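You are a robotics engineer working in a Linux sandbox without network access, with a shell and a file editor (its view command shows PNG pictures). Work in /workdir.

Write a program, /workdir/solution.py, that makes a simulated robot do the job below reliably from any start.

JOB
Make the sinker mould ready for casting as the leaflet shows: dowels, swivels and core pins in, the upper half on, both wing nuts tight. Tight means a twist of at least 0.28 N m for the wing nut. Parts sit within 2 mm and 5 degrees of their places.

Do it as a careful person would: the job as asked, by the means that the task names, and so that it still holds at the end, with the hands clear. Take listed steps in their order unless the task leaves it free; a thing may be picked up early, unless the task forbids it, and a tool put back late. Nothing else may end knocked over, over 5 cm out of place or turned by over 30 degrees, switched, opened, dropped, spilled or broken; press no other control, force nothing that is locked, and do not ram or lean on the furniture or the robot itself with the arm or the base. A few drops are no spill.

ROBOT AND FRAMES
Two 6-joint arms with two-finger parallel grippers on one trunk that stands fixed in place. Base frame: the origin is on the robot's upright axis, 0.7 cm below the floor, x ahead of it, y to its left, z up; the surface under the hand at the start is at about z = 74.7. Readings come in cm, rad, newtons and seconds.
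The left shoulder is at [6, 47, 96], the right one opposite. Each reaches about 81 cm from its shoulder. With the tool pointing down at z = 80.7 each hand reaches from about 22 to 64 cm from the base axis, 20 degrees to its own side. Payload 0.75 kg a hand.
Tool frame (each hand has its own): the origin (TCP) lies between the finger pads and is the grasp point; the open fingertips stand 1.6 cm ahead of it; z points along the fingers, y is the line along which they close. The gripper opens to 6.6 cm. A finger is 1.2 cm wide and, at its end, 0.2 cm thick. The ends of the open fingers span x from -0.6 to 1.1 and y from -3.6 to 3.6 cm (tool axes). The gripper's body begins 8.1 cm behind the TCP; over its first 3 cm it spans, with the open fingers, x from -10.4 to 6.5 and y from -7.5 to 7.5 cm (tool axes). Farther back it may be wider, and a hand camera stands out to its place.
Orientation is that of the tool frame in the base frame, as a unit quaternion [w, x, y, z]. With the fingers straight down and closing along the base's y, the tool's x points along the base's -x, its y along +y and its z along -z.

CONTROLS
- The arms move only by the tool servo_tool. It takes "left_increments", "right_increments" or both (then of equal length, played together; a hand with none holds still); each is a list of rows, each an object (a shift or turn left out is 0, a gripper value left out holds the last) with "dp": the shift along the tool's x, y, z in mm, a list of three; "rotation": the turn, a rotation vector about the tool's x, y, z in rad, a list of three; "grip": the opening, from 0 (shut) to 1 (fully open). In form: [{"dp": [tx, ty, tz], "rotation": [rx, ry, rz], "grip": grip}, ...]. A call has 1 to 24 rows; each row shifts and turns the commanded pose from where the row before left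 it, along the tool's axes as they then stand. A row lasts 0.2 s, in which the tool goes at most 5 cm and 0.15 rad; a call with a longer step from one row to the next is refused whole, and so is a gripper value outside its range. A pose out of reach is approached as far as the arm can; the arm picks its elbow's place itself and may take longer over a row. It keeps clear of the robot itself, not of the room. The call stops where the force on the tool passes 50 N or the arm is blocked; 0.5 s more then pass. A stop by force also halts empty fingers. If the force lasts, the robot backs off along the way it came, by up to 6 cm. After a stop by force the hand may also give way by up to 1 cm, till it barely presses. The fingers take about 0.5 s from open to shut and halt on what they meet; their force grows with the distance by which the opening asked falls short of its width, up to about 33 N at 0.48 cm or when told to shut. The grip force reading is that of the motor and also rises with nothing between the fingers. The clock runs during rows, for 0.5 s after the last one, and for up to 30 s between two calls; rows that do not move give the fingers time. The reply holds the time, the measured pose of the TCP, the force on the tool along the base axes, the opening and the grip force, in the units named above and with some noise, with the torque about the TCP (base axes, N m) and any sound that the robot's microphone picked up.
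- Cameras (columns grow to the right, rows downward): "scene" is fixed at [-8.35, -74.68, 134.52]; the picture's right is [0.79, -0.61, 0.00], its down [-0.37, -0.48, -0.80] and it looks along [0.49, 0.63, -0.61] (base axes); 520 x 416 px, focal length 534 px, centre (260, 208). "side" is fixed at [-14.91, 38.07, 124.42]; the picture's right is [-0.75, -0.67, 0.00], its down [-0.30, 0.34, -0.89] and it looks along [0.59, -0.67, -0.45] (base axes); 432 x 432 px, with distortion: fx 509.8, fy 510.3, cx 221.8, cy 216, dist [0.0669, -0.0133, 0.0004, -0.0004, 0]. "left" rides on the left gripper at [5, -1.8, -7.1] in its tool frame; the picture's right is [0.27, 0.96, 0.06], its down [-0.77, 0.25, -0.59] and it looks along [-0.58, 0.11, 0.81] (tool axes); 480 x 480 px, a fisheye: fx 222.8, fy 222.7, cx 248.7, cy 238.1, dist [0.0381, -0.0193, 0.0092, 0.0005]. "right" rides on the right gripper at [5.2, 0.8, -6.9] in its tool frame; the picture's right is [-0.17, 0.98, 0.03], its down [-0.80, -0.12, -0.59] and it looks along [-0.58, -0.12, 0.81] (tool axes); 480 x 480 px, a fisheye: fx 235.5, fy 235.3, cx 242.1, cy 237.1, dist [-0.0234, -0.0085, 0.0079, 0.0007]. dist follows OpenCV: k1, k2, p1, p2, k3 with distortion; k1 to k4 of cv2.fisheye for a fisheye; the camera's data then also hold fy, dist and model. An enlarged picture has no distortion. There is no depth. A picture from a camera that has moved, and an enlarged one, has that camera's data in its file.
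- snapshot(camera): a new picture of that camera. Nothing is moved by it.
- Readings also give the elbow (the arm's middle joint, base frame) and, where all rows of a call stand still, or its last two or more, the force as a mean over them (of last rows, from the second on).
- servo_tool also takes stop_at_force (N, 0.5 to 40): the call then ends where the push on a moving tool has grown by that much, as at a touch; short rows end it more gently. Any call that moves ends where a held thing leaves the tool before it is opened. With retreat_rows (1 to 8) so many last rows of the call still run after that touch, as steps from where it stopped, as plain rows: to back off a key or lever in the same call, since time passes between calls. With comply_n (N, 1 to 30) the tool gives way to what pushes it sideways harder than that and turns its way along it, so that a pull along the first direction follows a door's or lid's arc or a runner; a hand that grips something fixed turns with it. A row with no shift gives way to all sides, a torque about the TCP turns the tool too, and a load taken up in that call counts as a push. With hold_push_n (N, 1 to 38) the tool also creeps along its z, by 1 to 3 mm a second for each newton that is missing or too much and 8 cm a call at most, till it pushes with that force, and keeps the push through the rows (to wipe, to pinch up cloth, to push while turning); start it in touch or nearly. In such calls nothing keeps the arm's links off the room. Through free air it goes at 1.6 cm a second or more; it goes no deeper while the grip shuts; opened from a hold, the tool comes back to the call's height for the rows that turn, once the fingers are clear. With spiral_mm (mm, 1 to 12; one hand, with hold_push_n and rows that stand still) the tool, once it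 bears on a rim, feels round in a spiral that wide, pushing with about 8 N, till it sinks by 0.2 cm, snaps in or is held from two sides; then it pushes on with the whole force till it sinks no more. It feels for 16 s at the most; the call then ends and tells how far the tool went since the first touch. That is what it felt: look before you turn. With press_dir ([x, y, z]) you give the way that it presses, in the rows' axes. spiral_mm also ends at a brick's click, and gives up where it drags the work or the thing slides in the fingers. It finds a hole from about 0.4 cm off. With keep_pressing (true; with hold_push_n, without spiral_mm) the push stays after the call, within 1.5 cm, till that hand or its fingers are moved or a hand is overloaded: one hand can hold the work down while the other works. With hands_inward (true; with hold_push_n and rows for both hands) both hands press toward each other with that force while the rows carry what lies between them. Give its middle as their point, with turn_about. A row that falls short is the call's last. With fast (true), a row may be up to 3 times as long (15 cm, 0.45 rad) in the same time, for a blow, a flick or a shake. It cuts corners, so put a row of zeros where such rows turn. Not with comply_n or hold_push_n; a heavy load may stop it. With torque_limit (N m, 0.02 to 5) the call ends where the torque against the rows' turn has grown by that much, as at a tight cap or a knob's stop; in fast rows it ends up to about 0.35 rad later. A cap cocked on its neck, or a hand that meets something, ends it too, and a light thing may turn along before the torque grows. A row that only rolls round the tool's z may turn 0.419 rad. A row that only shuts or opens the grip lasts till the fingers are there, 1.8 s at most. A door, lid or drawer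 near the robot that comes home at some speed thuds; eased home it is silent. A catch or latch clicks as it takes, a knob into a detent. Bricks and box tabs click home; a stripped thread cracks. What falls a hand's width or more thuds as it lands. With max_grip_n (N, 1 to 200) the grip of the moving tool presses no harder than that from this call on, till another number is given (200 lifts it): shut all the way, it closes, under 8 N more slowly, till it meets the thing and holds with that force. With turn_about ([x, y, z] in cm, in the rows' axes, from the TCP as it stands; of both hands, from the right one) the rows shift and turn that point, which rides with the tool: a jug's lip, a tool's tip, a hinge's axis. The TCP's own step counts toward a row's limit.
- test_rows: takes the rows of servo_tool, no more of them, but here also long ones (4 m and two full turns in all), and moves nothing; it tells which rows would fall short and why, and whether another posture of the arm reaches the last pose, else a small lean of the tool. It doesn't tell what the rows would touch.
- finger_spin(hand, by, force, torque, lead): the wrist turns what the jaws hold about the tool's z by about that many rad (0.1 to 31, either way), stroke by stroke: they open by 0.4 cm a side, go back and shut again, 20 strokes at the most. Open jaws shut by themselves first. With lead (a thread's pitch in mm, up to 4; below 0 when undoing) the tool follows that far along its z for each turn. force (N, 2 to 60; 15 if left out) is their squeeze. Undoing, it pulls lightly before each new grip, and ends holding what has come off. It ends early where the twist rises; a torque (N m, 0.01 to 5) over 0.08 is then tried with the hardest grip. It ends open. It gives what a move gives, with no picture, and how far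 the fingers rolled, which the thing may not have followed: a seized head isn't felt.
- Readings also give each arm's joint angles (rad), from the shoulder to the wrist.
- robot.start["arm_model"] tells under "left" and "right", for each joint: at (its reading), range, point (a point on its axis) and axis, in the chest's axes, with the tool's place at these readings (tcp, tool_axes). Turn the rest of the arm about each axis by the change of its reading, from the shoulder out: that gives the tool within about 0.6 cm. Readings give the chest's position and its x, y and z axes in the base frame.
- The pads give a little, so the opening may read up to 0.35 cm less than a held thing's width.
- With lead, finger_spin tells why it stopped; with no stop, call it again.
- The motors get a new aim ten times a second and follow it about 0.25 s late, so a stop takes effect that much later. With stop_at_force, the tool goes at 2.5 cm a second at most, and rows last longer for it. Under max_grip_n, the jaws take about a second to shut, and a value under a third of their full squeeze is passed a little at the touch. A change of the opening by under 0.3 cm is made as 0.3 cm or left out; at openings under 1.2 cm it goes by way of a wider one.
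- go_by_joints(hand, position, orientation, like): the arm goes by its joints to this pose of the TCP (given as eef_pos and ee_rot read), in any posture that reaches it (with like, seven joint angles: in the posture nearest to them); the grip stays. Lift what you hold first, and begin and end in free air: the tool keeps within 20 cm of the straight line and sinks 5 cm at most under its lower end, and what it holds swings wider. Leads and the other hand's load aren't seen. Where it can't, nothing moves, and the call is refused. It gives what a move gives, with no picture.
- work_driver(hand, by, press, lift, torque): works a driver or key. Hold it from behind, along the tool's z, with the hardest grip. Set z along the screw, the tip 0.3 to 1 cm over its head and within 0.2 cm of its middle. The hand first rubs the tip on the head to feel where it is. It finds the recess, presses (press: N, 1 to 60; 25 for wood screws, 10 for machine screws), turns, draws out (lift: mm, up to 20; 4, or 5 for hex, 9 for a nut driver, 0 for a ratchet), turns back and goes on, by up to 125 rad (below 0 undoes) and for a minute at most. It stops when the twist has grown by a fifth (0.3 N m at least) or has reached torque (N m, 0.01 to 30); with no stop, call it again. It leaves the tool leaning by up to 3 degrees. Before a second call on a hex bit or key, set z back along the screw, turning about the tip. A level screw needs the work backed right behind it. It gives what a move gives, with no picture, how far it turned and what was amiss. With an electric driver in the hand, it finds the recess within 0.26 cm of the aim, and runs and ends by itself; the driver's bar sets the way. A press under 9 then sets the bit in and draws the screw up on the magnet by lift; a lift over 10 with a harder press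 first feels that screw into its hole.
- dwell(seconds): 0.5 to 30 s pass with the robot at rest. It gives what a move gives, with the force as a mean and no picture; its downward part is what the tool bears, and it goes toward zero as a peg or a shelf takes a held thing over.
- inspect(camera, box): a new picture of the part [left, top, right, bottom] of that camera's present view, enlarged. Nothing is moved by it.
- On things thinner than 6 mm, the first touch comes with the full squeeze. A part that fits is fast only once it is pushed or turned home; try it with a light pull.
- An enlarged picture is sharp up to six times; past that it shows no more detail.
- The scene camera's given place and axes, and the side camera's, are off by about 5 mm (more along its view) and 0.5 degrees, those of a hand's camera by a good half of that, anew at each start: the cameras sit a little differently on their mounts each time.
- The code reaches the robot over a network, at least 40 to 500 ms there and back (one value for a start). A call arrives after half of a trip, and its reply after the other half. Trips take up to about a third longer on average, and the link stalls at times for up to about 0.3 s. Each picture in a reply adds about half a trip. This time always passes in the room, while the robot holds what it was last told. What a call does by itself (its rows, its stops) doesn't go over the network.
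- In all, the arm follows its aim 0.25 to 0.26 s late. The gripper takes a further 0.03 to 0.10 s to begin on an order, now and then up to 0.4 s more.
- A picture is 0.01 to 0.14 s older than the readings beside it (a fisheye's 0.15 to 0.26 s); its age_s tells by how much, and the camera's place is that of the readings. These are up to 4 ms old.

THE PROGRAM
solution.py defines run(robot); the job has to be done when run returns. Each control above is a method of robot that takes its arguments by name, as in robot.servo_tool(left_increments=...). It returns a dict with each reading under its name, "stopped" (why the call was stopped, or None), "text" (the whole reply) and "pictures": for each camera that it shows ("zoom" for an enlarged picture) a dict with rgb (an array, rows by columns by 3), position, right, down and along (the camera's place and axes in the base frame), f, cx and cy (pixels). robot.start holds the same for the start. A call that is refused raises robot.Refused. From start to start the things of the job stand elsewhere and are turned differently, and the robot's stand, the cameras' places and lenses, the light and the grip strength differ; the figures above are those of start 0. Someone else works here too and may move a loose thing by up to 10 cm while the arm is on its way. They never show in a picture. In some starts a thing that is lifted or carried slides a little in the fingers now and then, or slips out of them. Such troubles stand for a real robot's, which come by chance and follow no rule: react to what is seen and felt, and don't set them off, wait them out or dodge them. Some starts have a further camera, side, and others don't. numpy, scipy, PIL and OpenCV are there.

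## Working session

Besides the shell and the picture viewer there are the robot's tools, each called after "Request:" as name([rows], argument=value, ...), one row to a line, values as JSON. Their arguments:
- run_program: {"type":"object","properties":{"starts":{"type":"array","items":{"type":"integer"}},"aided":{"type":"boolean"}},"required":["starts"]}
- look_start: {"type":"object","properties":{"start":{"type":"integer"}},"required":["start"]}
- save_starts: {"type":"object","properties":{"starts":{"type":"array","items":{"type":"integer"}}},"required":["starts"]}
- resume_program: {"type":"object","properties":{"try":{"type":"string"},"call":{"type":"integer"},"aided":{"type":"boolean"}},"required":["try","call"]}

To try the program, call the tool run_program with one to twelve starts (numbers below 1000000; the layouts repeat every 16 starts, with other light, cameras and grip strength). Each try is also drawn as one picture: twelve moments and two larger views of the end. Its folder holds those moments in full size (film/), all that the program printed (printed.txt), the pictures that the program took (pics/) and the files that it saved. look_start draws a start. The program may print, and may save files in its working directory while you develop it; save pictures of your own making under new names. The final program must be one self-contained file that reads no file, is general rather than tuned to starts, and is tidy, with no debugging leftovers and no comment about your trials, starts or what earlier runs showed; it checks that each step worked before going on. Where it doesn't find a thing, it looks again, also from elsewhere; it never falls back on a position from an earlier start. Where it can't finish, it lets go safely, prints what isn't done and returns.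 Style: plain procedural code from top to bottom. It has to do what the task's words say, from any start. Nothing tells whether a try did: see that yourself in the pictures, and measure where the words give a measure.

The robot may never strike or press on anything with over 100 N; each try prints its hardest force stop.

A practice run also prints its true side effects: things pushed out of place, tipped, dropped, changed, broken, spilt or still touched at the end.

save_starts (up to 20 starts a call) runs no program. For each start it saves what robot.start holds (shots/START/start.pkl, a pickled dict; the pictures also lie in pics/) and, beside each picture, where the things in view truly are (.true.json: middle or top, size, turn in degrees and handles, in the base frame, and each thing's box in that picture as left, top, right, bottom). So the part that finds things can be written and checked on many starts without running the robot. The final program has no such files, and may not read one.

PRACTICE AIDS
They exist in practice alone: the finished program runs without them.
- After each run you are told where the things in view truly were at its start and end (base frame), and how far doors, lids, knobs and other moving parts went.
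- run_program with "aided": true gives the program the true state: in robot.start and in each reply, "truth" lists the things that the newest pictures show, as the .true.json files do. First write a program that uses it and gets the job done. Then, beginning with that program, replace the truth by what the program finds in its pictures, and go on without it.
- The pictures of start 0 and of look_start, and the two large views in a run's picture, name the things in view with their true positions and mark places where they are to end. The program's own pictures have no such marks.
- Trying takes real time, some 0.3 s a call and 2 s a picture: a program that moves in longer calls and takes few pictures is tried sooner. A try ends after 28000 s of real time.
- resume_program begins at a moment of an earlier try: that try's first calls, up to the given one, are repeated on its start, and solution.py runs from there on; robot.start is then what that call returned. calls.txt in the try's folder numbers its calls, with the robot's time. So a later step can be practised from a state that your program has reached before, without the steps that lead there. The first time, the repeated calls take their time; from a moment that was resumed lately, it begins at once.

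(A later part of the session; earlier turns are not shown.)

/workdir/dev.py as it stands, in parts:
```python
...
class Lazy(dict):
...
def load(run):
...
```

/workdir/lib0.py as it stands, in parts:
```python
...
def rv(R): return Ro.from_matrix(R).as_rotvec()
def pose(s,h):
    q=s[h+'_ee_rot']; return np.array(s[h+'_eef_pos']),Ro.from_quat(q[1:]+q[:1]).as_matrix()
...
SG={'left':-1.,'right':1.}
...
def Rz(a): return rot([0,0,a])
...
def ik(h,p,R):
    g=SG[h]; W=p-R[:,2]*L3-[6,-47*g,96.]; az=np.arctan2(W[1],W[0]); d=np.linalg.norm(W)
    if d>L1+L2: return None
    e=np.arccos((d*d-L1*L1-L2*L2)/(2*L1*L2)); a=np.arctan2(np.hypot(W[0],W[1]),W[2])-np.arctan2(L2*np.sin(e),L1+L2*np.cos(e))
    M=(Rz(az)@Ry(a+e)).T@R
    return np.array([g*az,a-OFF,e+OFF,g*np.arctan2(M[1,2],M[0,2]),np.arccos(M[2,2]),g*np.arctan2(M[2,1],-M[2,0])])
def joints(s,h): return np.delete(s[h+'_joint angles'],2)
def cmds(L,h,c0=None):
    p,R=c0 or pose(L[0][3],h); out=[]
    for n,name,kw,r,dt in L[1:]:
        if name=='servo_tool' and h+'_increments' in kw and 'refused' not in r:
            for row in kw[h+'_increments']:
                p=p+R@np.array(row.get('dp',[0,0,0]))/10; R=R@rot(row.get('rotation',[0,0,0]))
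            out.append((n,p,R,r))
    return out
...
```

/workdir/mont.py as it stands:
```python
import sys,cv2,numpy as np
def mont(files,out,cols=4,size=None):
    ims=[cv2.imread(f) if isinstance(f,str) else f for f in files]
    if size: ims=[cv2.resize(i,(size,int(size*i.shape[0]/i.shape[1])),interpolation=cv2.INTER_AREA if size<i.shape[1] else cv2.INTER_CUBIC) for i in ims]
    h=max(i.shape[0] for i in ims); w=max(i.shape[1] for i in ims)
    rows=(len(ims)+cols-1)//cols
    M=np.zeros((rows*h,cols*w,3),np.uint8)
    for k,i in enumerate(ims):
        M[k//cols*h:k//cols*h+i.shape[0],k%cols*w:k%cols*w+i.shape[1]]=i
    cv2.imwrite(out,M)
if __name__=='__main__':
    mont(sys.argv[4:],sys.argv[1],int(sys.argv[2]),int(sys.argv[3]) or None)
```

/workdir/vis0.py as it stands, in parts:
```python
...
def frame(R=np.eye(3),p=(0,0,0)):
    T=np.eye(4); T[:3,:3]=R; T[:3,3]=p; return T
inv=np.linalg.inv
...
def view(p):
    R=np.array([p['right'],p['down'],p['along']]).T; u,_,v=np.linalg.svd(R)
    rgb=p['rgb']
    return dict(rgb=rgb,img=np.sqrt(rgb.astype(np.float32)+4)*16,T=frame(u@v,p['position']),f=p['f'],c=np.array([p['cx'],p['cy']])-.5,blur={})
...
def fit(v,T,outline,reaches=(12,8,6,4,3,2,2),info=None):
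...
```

```bash
cd /workdir && python3 - <<'E'
s=open('vis0.py').read()
a=s.index('G=dict('); b=s.index('\n',a)
s=s[:a]+"G=dict(W=2.81,bx=5.8,by=.1,br=1.195,ex=2.9,ey=.2,ea=1.,eb=1.59,hx=7.3,hy=1.9,hr=.405,sx=8.5,sy=0,sr=.4,sh=3.13,g1=.487,g2=.232,px=11.59,pf=-5.8,pb=3.2,pz=-2.22,cx=10.7,cf=-4.8,cb=2.2,cr=.335,cz=-2.15,rw=.485,r0=-5.4,r1=-3.82,rz=-.74,st=.3)"+s[b:]
open('vis0.py','w').write(s)
E
cat > t4.py <<'E'
import dev,pickle,time; from vis0 import *
D=pickle.load(open('fits.pkl','rb'))
for d in D:
    v=view(dev.Lazy(d['p'])); d['T'],d['q'],d['o']=fit(v,d['T'],mould,(6,4,3,2,2)); d['Tc']=v['T']
pickle.dump(D,open('fits2.pkl','wb'))
E
python3 t4.py
cat > t5.py <<'E'
import dev,pickle,time; from vis0 import *
from scipy.optimize import least_squares
D=pickle.load(open('fits2.pkl','rb'))
for i in (0,13):
    DD=[d for d in D if d['i']==i and d['q']>.8]; s=DD[0]['s']
    for d in DD:
        T=d['T'].copy(); T[:3,3]*=s; W=d['Tc']@T
        if d['cam'] not in SG: W0=frame(Rz(np.arctan2(W[1,0],W[0,0])),[W[0,3],W[1,3],d['z0']+2.8*s]); print(d['cam'],W[:3,3],W[2,:3],W0[2,3]); continue
        h=d['cam']; Tt=frame(*pose(d['st'],h)[::-1]); X=inv(Tt)@d['Tc']; true=W0@inv(T)@inv(X)
        print(h[0],'%.2f'%d['q'],joints(d['st'],h),'dp',true[:3,3]-Tt[:3,3],'world',np.degrees(rv(true[:3,:3]@Tt[:3,:3].T)).round(1),'tool',np.degrees(rv(Tt[:3,:3].T@true[:3,:3])).round(1),X[:3,3])
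E
python3 t5.py | awk 'NR<3||NR%2==0'
```

```text
scene [ 45.41 -13.12  76.29] [ 0.01 -0.01  1.  ] 77.32857142857144
side [ 45.54 -12.39  77.42] [-0.01  0.    1.  ] 77.32857142857144
l 0.93 [ 1.27  0.53  1.24 -0.45  1.3  -2.43] dp [-0.51  0.19 -0.18] world [-0.3  2.4 -0. ] tool [-1.7 -1.7 -0. ] [ 4.88 -1.88 -7.25]
l 0.89 [0.91 0.61 1.29 0.03 0.77 0.92] dp [-0.15  0.71 -0.35] world [-2.   0.8 -0.2] tool [ 1.9  0.7 -0.6] [ 4.87 -1.92 -7.24]
l 0.90 [ 1.22  0.73  1.07 -0.33  0.89 -0.41] dp [0.19 0.47 0.23] world [-0.3  2.1  0.1] tool [ 1.8 -0.6 -0.9] [ 4.87 -1.9  -7.24]
l 0.90 [ 1.11  0.98  0.7   0.02  0.96 -2.79] dp [-0.34  0.1   0.3 ] world [-0.8  1.4 -0.1] tool [-1.4 -0.4 -0.7] [ 4.87 -1.89 -7.27]
l 0.88 [ 1.02  0.78  1.02  0.35  0.96 -1.58] dp [0.11 0.04 0.63] world [-1.2  1.5  0.1] tool [-0.2 -1.8 -0.8] [ 4.89 -1.88 -7.26]
l 0.91 [ 1.11  0.85  0.81 -0.22  1.21 -1.24] dp [-0.07  0.17  0.2 ] world [-0.7  2.1 -0.2] tool [ 0.9 -2.  -0.3] [ 4.88 -1.89 -7.24]
l 0.89 [ 0.99  0.46  1.36  0.23  1.08 -2.93] dp [-0.51 -0.04  0.38] world [-1.7  1.2 -0. ] tool [-2.   0.2 -0.3] [ 4.89 -1.92 -7.23]
r 0.95 [0.07 0.15 1.77 0.46 1.37 1.78] dp [-0.29 -0.32  0.06] world [-0.  -0.6 -0.9] tool [-0.9  0.3  0.5] [ 5.18  0.83 -6.76]
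r 0.94 [ 1.01  0.68  1.08 -0.47  1.69  1.76] dp [-0.06  0.12  0.26] world [ 0.9 -0.2 -0. ] tool [-0.8  0.5  0.3] [ 5.18  0.8  -6.8 ]
r 0.94 [ 1.11  0.19  1.69 -0.29  1.32 -0.01] dp [-0.46  0.67  0.04] world [ 0.9  0.5 -0.4] tool [-0.8 -0.6  0.5] [ 5.18  0.82 -6.75]
r 0.91 [ 1.05  0.52  1.48 -0.39  1.44 -2.88] dp [-0.7  -0.16  0.22] world [ 0.5 -0.3 -0.2] tool [0.2 0.4 0.4] [ 5.19  0.81 -6.77]
r 0.93 [ 0.83  0.4   1.67 -0.18  0.99 -0.29] dp [-0.41  0.64  0.07] world [ 0.9  0.1 -0.5] tool [-0.4 -0.7  0.6] [ 5.17  0.78 -6.8 ]
r 0.92 [ 0.91 -0.09  2.07  0.04  0.76 -0.59] dp [-0.46  0.53  0.32] world [ 0.9  0.5 -0.4] tool [-0.4 -0.7  0.7] [ 5.17  0.81 -6.8 ]
r 0.89 [ 1.03  0.24  1.99 -0.47  0.75 -2.85] dp [-0.58 -0.25  0.12] world [ 0.7 -0.1 -0.4] tool [0.2 0.5 0.7] [ 5.17  0.77 -6.76]
r 0.91 [ 0.83  0.27  1.9  -0.38  0.73 -0.31] dp [-0.53  0.67  0.04] world [ 0.9  0.  -0.3] tool [-0.1 -0.7  0.6] [ 5.18  0.79 -6.74]
r 0.99 [ 0.74 -0.02  2.06 -0.4   0.84  2.85] dp [-0.56 -0.26  0.08] world [ 0.8 -0.7 -0.4] tool [-0.4  0.8  0.7] [ 5.18  0.81 -6.75]
r 0.97 [0.38 0.28 1.57 0.29 1.4  2.74] dp [-0.61 -0.21  0.05] world [ 0.2 -0.7 -0.7] tool [-0.3  0.8  0.4] [ 5.15  0.76 -6.77]
r 0.94 [ 1.07  0.09  1.92 -0.07  0.95 -0.9 ] dp [-0.75  0.56  0.23] world [ 0.5  0.6 -0.5] tool [-0.3 -0.6  0.7] [ 5.2   0.81 -6.76]
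l 0.96 [ 1.26  0.48  1.28 -0.07  1.2  -0.63] dp [ 0.99  0.12 -0.45] world [ 3.3 -2.8  0.1] tool [-1.5  4.   0.7] [ 4.91 -1.47 -7.22]
l 0.88 [0.96 0.21 1.75 0.16 0.93 0.79] dp [ 0.32  0.39 -0.73] world [ 3.4 -1.1 -1.1] tool [-3.4 -0.3  1.5] [ 4.92 -1.49 -7.23]
l 0.91 [ 0.99  0.05  1.94  0.25  0.76 -0.07] dp [ 0.37  0.21 -0.81] world [ 3.7 -0.8 -1.5] tool [-2.2  2.8  2. ] [ 4.93 -1.48 -7.2 ]
l 0.91 [1.01 0.39 1.64 0.08 0.8  2.17] dp [ 0.05  0.09 -0.74] world [ 3.1 -1.7 -1.2] tool [ 0.2 -3.1  2. ] [ 4.93 -1.49 -7.24]
l 0.91 [ 1.31  0.11  1.93 -0.46  0.94  1.77] dp [ 1.02  0.11 -0.1 ] world [ 1.7 -2.7 -0.8] tool [-0.6 -2.7  1.7] [ 4.91 -1.46 -7.23]
l 0.91 [ 1.26  0.72  0.85 -0.18  1.57  1.51] dp [ 0.68  0.33 -0.25] world [ 2.6 -3.   1.1] tool [-2.  -3.5 -0.7] [ 4.92 -1.48 -7.24]
l 0.94 [ 1.24  0.74  1.08 -0.53  1.21  0.53] dp [0.98 0.1  0.25] world [ 2.3 -2.5  0.6] tool [-3.4  0.2  0.6] [ 4.91 -1.54 -7.25]
l 0.95 [ 1.31  0.54  1.45 -0.62  1.12 -0.09] dp [ 1.05 -0.23  0.4 ] world [ 2.1 -3.3  0.1] tool [-3.1  2.1  1. ] [ 4.91 -1.5  -7.2 ]
l 0.95 [ 1.16  0.12  1.98 -0.38  0.77 -2.6 ] dp [ 0.59 -0.3  -0.27] world [ 2.6 -2.9 -0.8] tool [3.3 0.2 2.1] [ 4.94 -1.52 -7.21]
l 0.83 [ 0.6  -0.01  2.25  0.57  0.54 -1.06] dp [-0.19 -0.17 -0.73] world [ 3.3  0.7 -2.7] tool [0.9 3.3 2.6] [ 4.91 -1.51 -7.19]
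l 0.88 [ 0.99  0.02  1.91 -0.1   1.02 -1.35] dp [ 0.86  0.03 -0.22] world [ 4.  -2.1 -0.4] tool [1.5 4.1 1.3] [ 4.9  -1.48 -7.24]
r 0.97 [ 1.09  0.6   1.13 -0.14  1.17  2.38] dp [ 0.33 -0.08 -0.27] world [-3.3 -2.9  3.1] tool [-1.4 -3.1 -4.2] [ 4.74  0.92 -7.05]
r 0.96 [ 1.34  0.78  0.85 -0.32  1.44 -1.03] dp [ 0.38 -0.06 -0.07] world [-2.7 -2.9  2.6] tool [ 0.7  3.3 -3.4] [ 4.76  0.94 -7.03]
r 0.93 [0.92 0.07 1.95 0.03 0.78 1.64] dp [ 0.39 -0.07 -0.38] world [-3.3 -2.4  4.2] tool [ 1.1 -2.4 -5.3] [ 4.74  0.97 -7.03]
r 0.98 [0.86 0.07 1.98 0.17 0.73 1.94] dp [ 0.2  -0.08 -0.42] world [-3.4 -2.3  4.4] tool [ 0.5 -2.7 -5.3] [ 4.77  0.94 -7.05]
r 0.95 [ 1.15  0.06  2.04 -0.22  0.74  2.26] dp [ 0.6  -0.06 -0.18] world [-3.1 -2.8  4.2] tool [-0.4 -2.5 -5.3] [ 4.76  0.98 -7.03]
r 0.89 [1.03 0.36 1.52 0.21 0.93 0.92] dp [ 0.19 -0.12 -0.59] world [-2.8 -2.9  4. ] tool [ 2.7 -1.2 -4.8] [ 4.75  0.94 -6.99]
r 0.92 [ 1.13  0.68  1.02 -0.24  1.34  0.07] dp [ 0.4  -0.01 -0.08] world [-3.  -2.6  3. ] tool [ 3.3  0.7 -3.6] [ 4.77  0.93 -7.02]
r 0.98 [0.89 0.34 1.67 0.16 0.86 2.37] dp [ 0.15 -0.12 -0.48] world [-3.2 -2.3  4.3] tool [-0.9 -2.8 -5. ] [ 4.76  0.95 -7.03]
r 0.97 [ 1.13  0.7   0.96 -0.22  1.32  1.79] dp [ 0.42 -0.08 -0.11] world [-3.2 -2.7  2.8] tool [ 0.5 -3.4 -3.8] [ 4.76  0.95 -7.04]
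```

```bash
cd /workdir && cat > t6.py <<'E'
import dev,pickle,time; from vis0 import *
from scipy.optimize import least_squares
D=pickle.load(open('fits2.pkl','rb'))
def grav(h,q):
    p,R,P,A=fk(h,q,True); ms=[(1.5,(P[1]+P[2])/2,2),(1.,(P[2]+P[3])/2,3),(1.,P[3]+R[:,2]*8,6)]
    t=np.zeros(6)
    for m,c,k in ms: t[:k]+=np.cross(A[:k],c-P[:k])[:,2]*-m*.098
    return t
for i in (0,2,3,11,13):
  for h in SG:
    DD=[d for d in D if d['i']==i and d['q']>.82 and d['cam']==h and d['o']>.8]
    if len(DD)<8: continue
    s0=DD[0]['s']; Q=[ik(h,*pose(d['st'],h)) for d in DD]; Gv=[grav(h,q) for q in Q]
    Xs=[inv(frame(*pose(d['st'],h)[::-1]))@d['Tc'] for d in DD]
    W0=DD[0]['Tc']@frame(DD[0]['T'][:3,:3],DD[0]['T'][:3,3]*s0); W0=frame(Rz(np.arctan2(W0[1,0],W0[0,0])),[W0[0,3],W0[1,3],DD[0]['z0']+2.8*s0])
    def res(x,sig):
        y=x*sig; r=[]
        W=frame(rot(y[15:18])@W0[:3,:3],W0[:3,3]+y[12:15]); s=s0*(1+y[18])
        for d,q,X,g in zip(DD,Q,Xs,Gv):
            Tc=frame(*fk(h,q+y[:6]+y[19:25]*g+y[25:31]*(q-np.mean(Q,0)))[::-1])@frame(rot(y[9:12])@X[:3,:3],X[:3,3]+y[6:9]); Wm=Tc@frame(d['T'][:3,:3],d['T'][:3,3]*s)
            r+=[(Wm[:3,3]-W[:3,3])/.07,rv(Wm[:3,:3]@W[:3,:3].T)/.003]
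        return np.concatenate(r+[x])
    base=np.array([.05]*6+[.3]*3+[.006]*3+[2]*3+[1e-5,1e-5,.1]+[.05]+[1e-7]*12)
    for name,mod in (('off',{}),('tilt',{15:.03,16:.03}),('grav',{k:.01 for k in range(19,25)}),('gain',{k:.02 for k in range(25,31)})):
        sig=base.copy()
        for k in mod: sig[k]=mod[k]
        o=least_squares(res,np.zeros(31),args=(sig,),max_nfev=6); r=o.fun[:-31].reshape(-1,6); y=o.x*sig
        print(i,h[0],len(DD),name,'rms %.2f mm %.2f deg'%(np.sqrt((r[:,:3]**2).mean())*.7,np.degrees(np.sqrt((r[:,3:]**2).mean())*.003)),'dq',np.degrees(y[:6]).round(1),'cam',y[6:9],'dz %.2f ds %.3f'%(y[14],y[18]),(y[list(mod)]*1000).round(1))
E
python3 t6.py
```

```text
0 l 12 off rms 0.60 mm 0.17 deg dq [-1.  -0.3 -0.2  2.5  0.3 -1.3] cam [ 0.05  0.37 -0.07] dz 0.26 ds 0.002 []
0 l 12 tilt rms 0.52 mm 0.16 deg dq [-0.9 -0.5 -0.2  2.1  0.2 -1.5] cam [ 0.05  0.35 -0.01] dz 0.47 ds 0.002 [ 0.7 -8.5]
0 l 12 grav rms 0.58 mm 0.16 deg dq [-1.   0.1 -2.1  2.5  0.3 -1.3] cam [0.04 0.38 0.05] dz 0.16 ds -0.001 [ 0.  -0.6  7.1  2.9 -0.9  0. ]
0 l 12 gain rms 0.58 mm 0.15 deg dq [-1.   0.2 -0.4  2.5 -0.1 -1.3] cam [-0.04  0.41 -0.09] dz 0.28 ds -0.015 [-15.5 -16.6 -11.5  -1.1  -4.4  -0. ]
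0 r 19 off rms 0.27 mm 0.12 deg dq [ 0.6 -0.2  0.1  0.4 -0.5  0.4] cam [-0.44  0.08 -0.08] dz 0.04 ds -0.001 []
0 r 19 tilt rms 0.29 mm 0.11 deg dq [ 0.6 -0.4  0.1  0.4 -0.5  0.4] cam [-0.44  0.09 -0.07] dz 0.26 ds -0.001 [ 3.  -3.1]
0 r 19 grav rms 0.27 mm 0.12 deg dq [ 0.6 -0.1 -0.1  0.4 -0.6  0.4] cam [-0.44  0.08 -0.07] dz 0.03 ds -0.001 [-0.  -0.1  0.8  1.3 -2.2  0. ]
0 r 19 gain rms 0.26 mm 0.12 deg dq [ 0.5 -0.1  0.   0.4 -0.6  0.4] cam [-0.44  0.08 -0.11] dz 0.03 ds -0.002 [-1.5 -1.8  0.1 -0.3  2.2  0. ]
2 l 18 off rms 0.30 mm 0.10 deg dq [-1.2 -0.1  0.2  3.   1.2  1.3] cam [0.23 0.07 0.12] dz -0.21 ds 0.001 []
2 l 18 tilt rms 0.29 mm 0.09 deg dq [-1.2 -0.3  0.2  3.1  1.2  1.3] cam [0.23 0.07 0.14] dz -0.06 ds 0.001 [-3.2 -0.3]
2 l 18 grav rms 0.30 mm 0.09 deg dq [-1.2 -0.1  0.5  3.   1.2  1.3] cam [0.24 0.07 0.14] dz -0.26 ds 0.001 [ 0.   0.1 -1.6  0.9  1.9  0. ]
2 l 18 gain rms 0.30 mm 0.09 deg dq [-1.2  0.1  0.1  3.   1.2  1.3] cam [0.23 0.07 0.15] dz -0.27 ds -0.002 [-3.2 -1.7 -1.1 -1.3 -1.4 -0.3]
3 l 16 off rms 0.41 mm 0.13 deg dq [ 0.8 -0.   0.4 -2.  -0.7 -0.8] cam [-0.07  0.27  0.22] dz 0.02 ds 0.002 []
3 l 16 tilt rms 0.22 mm 0.12 deg dq [ 0.7 -0.   0.5 -1.7 -0.9 -0.7] cam [-0.07  0.26  0.2 ] dz -0.13 ds 0.004 [-4.   5.5]
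3 l 16 grav rms 0.41 mm 0.13 deg dq [ 0.8 -0.1  1.  -2.  -0.7 -0.8] cam [-0.07  0.26  0.22] dz -0.00 ds 0.003 [ 0.   0.2 -2.9 -0.8  1.5  0. ]
3 l 16 gain rms 0.40 mm 0.13 deg dq [ 0.8 -0.2  0.3 -2.  -0.5 -0.8] cam [-0.04  0.26  0.22] dz 0.02 ds 0.010 [ 6.5  8.7  6.2  0.7  2.1 -0. ]
3 r 17 off rms 0.45 mm 0.17 deg dq [-0.8 -0.1  0.3  1.6  1.7 -4.4] cam [-0.14  0.04  0.09] dz -0.07 ds 0.005 []
3 r 17 tilt rms 0.35 mm 0.15 deg dq [-0.8 -0.9  0.4  1.5  1.7 -4.5] cam [-0.13  0.06  0.13] dz 0.71 ds 0.007 [  5.3 -11. ]
3 r 17 grav rms 0.41 mm 0.16 deg dq [-0.8 -0.1 -0.4  1.6  1.7 -4.4] cam [-0.14  0.04  0.14] dz -0.11 ds 0.006 [ 0.  -0.3  3.4  6.2 -5.2  0. ]
3 r 17 gain rms 0.39 mm 0.15 deg dq [-0.8 -0.9  1.   1.6  1.8 -4.4] cam [-0.12  0.05  0.14] dz 0.16 ds 0.010 [ 6.8  2.1 -0.8 -5.1  1.4  0.1]
11 l 12 off rms 0.16 mm 0.10 deg dq [ 0.1  0.2 -0.  -1.8  0.1 -2.1] cam [-0.39  0.15  0.39] dz -0.03 ds 0.002 []
11 l 12 tilt rms 0.17 mm 0.07 deg dq [ 0.2 -0.4  0.1 -1.9  0.1 -1.9] cam [-0.38  0.17  0.41] dz 0.29 ds 0.003 [-7.5 -4.1]
11 l 12 grav rms 0.17 mm 0.09 deg dq [ 0.1  0.1 -0.  -1.9  0.  -2.1] cam [-0.39  0.16  0.45] dz -0.08 ds 0.002 [ 0.   0.   0.3  3.9  1.6 -0. ]
11 l 12 gain rms 0.17 mm 0.09 deg dq [ 0.1  0.1  0.1 -1.8  0.1 -2.1] cam [-0.4   0.16  0.42] dz -0.01 ds 0.000 [-0.8 -1.3 -2.3 -2.2 -1.9  0.4]
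11 r 9 off rms 0.46 mm 0.12 deg dq [ 0.3 -0.3  0.2  0.  -0.5  1.4] cam [-0.06 -0.14 -0.07] dz -0.19 ds 0.000 []
11 r 9 tilt rms 0.28 mm 0.09 deg dq [ 0.3 -0.7  0.2 -0.3 -0.5  1.1] cam [-0.05 -0.11 -0.18] dz 0.43 ds 0.003 [  4.3 -10.1]
11 r 9 grav rms 0.45 mm 0.11 deg dq [ 0.3 -0.7  0.4 -0.  -0.5  1.5] cam [-0.06 -0.14 -0.02] dz -0.11 ds 0.000 [0.  0.3 0.1 7.6 0.2 0. ]
11 r 9 gain rms 0.44 mm 0.11 deg dq [ 0.3 -0.9  0.8  0.  -0.5  1.5] cam [-0.07 -0.15 -0.01] dz 0.05 ds -0.002 [ 0.3 -1.8 -4.7 -7.  -1.4  0.1]
13 l 20 off rms 0.33 mm 0.11 deg dq [ 1.9  0.4 -0.1 -3.9  1.6  1.4] cam [-0.01  0.25  0.16] dz -0.07 ds 0.002 []
13 l 20 tilt rms 0.25 mm 0.09 deg dq [ 1.9 -0.2  0.1 -3.8  1.7  1.5] cam [0.   0.26 0.2 ] dz 0.38 ds 0.003 [-9.8 -1.5]
13 l 20 grav rms 0.33 mm 0.10 deg dq [ 1.9  0.4 -0.6 -3.9  1.6  1.4] cam [-0.01  0.25  0.25] dz -0.14 ds 0.001 [ 0.  -0.1  2.5  6.5 -0.4 -0. ]
13 l 20 gain rms 0.33 mm 0.10 deg dq [ 1.9  0.4  0.  -3.9  1.6  1.4] cam [-0.02  0.25  0.19] dz -0.08 ds -0.001 [-1.9 -2.8 -2.2 -2.7  0.  -0. ]
13 r 18 off rms 0.40 mm 0.08 deg dq [ 1.2  0.6 -0.6 -3.4  1.3 -1.8] cam [-0.01  0.   -0.13] dz 0.18 ds 0.002 []
13 r 18 tilt rms 0.20 mm 0.06 deg dq [ 1.1  0.2 -0.3 -3.1  1.2 -1.8] cam [-0.01 -0.01  0.01] dz 0.24 ds 0.003 [7.2 4.9]
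13 r 18 grav rms 0.39 mm 0.08 deg dq [ 1.2  0.3 -0.  -3.5  1.3 -1.8] cam [-0.    0.01 -0.13] dz 0.21 ds 0.003 [-0.   0.3 -1.8  2.7  0.1 -0. ]
13 r 18 gain rms 0.38 mm 0.08 deg dq [ 1.2  0.4 -0.5 -3.4  1.4 -1.8] cam [ 0.01  0.01 -0.07] dz 0.15 ds 0.007 [ 3.6  6.2  3.7 -2.9  0.5  0.4]
```

```bash
cd /workdir
cat > plot.py <<'E'
import numpy as np,cv2
def plot(series,w=320,h=220,title='',yr=None):
    im=np.full((h,w,3),255,np.uint8); A=np.vstack([np.c_[x,y] for x,y in series]); lo,hi=A.min(0),A.max(0)+1e-9
    if yr: lo[1],hi[1]=yr
    for k,(x,y) in enumerate(series):
        P=(np.c_[x,y]-lo)/(hi-lo)*[w-20,-(h-30)]+[10,h-10]; c=[(200,0,0),(0,0,200),(0,150,0),(150,0,150),(0,150,150),(0,0,0)][k%6]
        cv2.polylines(im,[P.astype(np.int32)],False,c,1,cv2.LINE_AA)
        for p in P: cv2.circle(im,(int(p[0]),int(p[1])),2,c,-1)
    cv2.putText(im,f'{title} y {lo[1]:.1f}..{hi[1]:.1f}',(4,12),0,.4,(0,0,0)); cv2.rectangle(im,(0,0),(w-1,h-1),(180,180,180)); return im
E
cat > t7.py <<'E'
import dev; from lib0 import *; from plot import plot; from mont import mont
ims=[]
for i,h in ((0,'left'),(3,'right'),(11,'left'),(13,'right'),(2,'left')):
    L=dev.load(f'runs/005_start{i}'); ns=[e[0] for e in L if e[1]=='note' and e[2]['stair']==h]; Cm={n:(p,R,r) for n,p,R,r in cmds(L,h)}
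    for n0 in ns[:1]:
        qc=np.array([ik(h,*Cm[n][:2]) for n in range(n0,n0+25)]); q=np.array([ik(h,*pose(Cm[n][2],h)) for n in range(n0,n0+25)]); qj=np.array([joints(Cm[n][2],h) for n in range(n0,n0+25)])
        for j in range(6): ims.append(plot([(np.arange(25),(a[:,j]-qc[0,j])*1000) for a in (qc,qj)],260,190,f'{i}{h[0]} j{j+1}'))
for i in (0,2,3,11,13):
  for h in SG:
    L=dev.load(f'runs/005_start{i}'); Cm=cmds(L,h); e=np.array([ik(h,p,R)-joints(r,h) for n,p,R,r in Cm])*1000
    print(i,h,np.percentile(e,5,0).round(0),np.percentile(e,95,0).round(0))
mont(ims,'tmp/a.png',6)
E
python3 t7.py
```

```text
Traceback (most recent call last):
  File "/workdir/t7.py", line 6, in <module>
    qc=np.array([ik(h,*Cm[n][:2]) for n in range(n0,n0+25)]); q=np.array([ik(h,*pose(Cm[n][2],h)) for n in range(n0,n0+25)]); qj=np.array([joints(Cm[n][2],h) for n in range(n0,n0+25)])
                       ~~^^^
KeyError: 34
```

View /workdir/tmp/a.png

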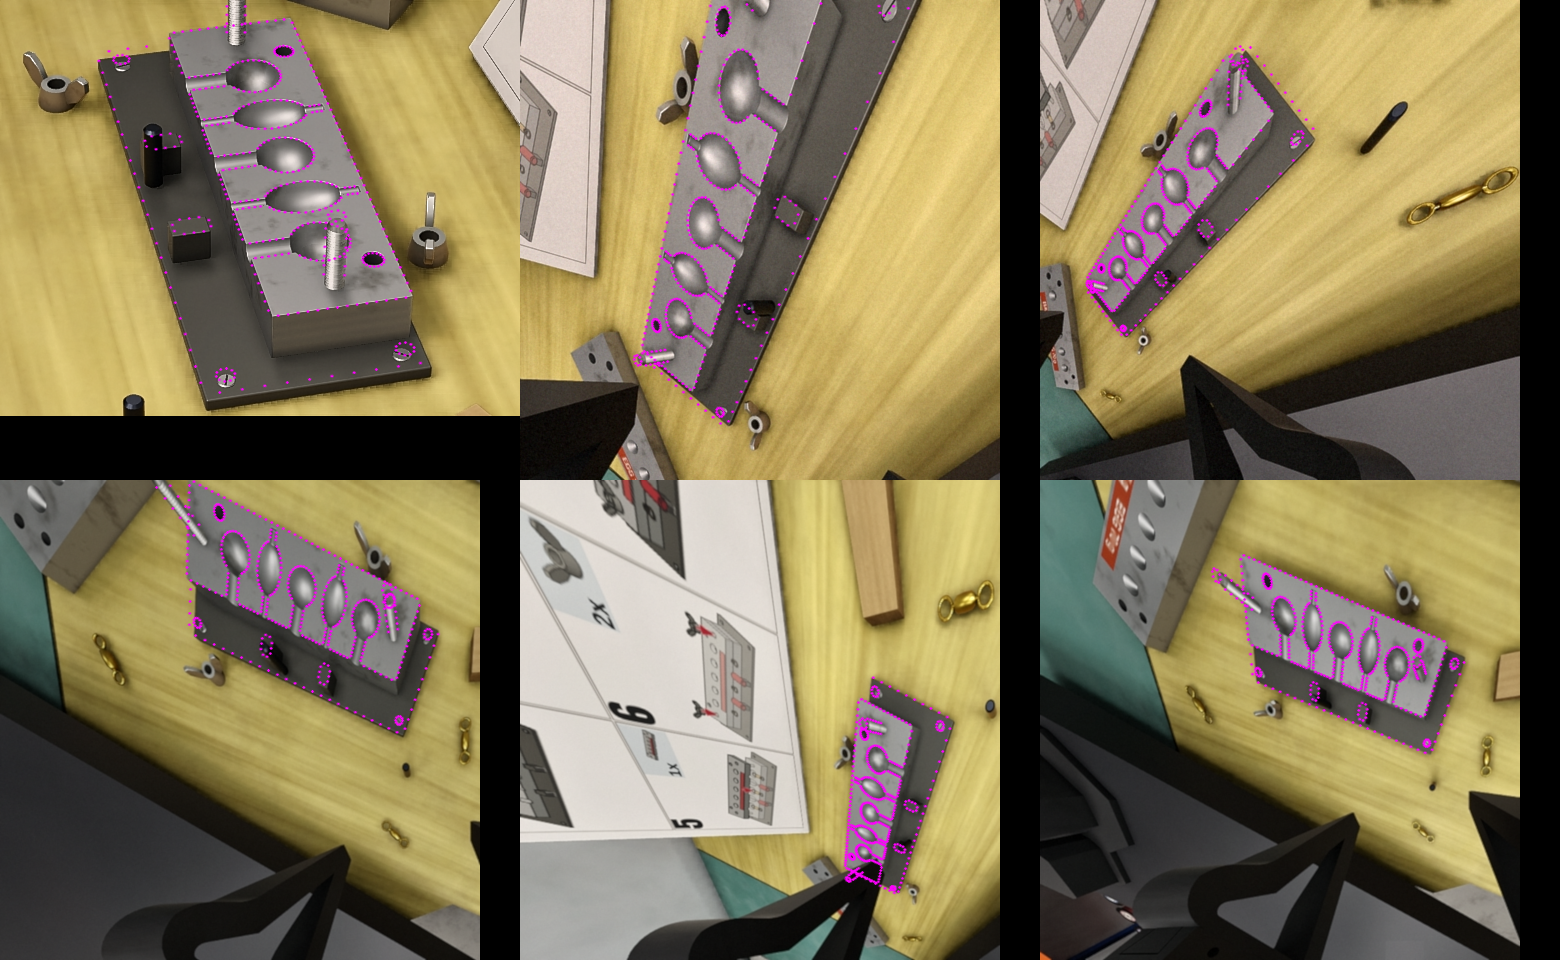

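```bash
cd /workdir && rm tmp/a.png; sed -i 's/range(n0,n0+25)/range(n0+1,n0+25)/g; s/np.arange(25)/np.arange(24)/' t7.py && python3 t7.py
```

```text
0 left [ -5. -33. -15. -12. -22. -12.] [ 5. 12. 26. 13.  6. 10.]
0 right [ -7. -28. -15.  -0. -10. -18.] [ 5.  5.  8. 24.  8.  9.]
2 left [ -4. -28.  -8.  -8. -14.  -9.] [ 5.  8. 17. 10.  6.  8.]
2 right [ -3. -21. -10. -14. -14.  -6.] [ 4. 12. 19.  7.  1.  9.]
3 left [ -4. -31. -12.  -7. -11. -10.] [ 5.  8. 15.  9.  5.  4.]
3 right [ -3. -30.  -7. -13. -15.  -7.] [ 6.  6. 16.  5.  2. 12.]
11 left [ -8. -22. -17.   1.  -6. -16.] [ 4.  8.  6. 19.  9.  9.]
11 right [ -2. -22. -16. -12.  -8.  -4.] [10. 12.  9.  7. 11. 11.]
13 left [ -5. -18. -13.  -9.  -8.  -6.] [ 6. 11.  8.  9.  8.  7.]
13 right [ -6. -26.  -9.  -8. -17. -11.] [ 5.  9. 17.  8.  4.  7.]
```

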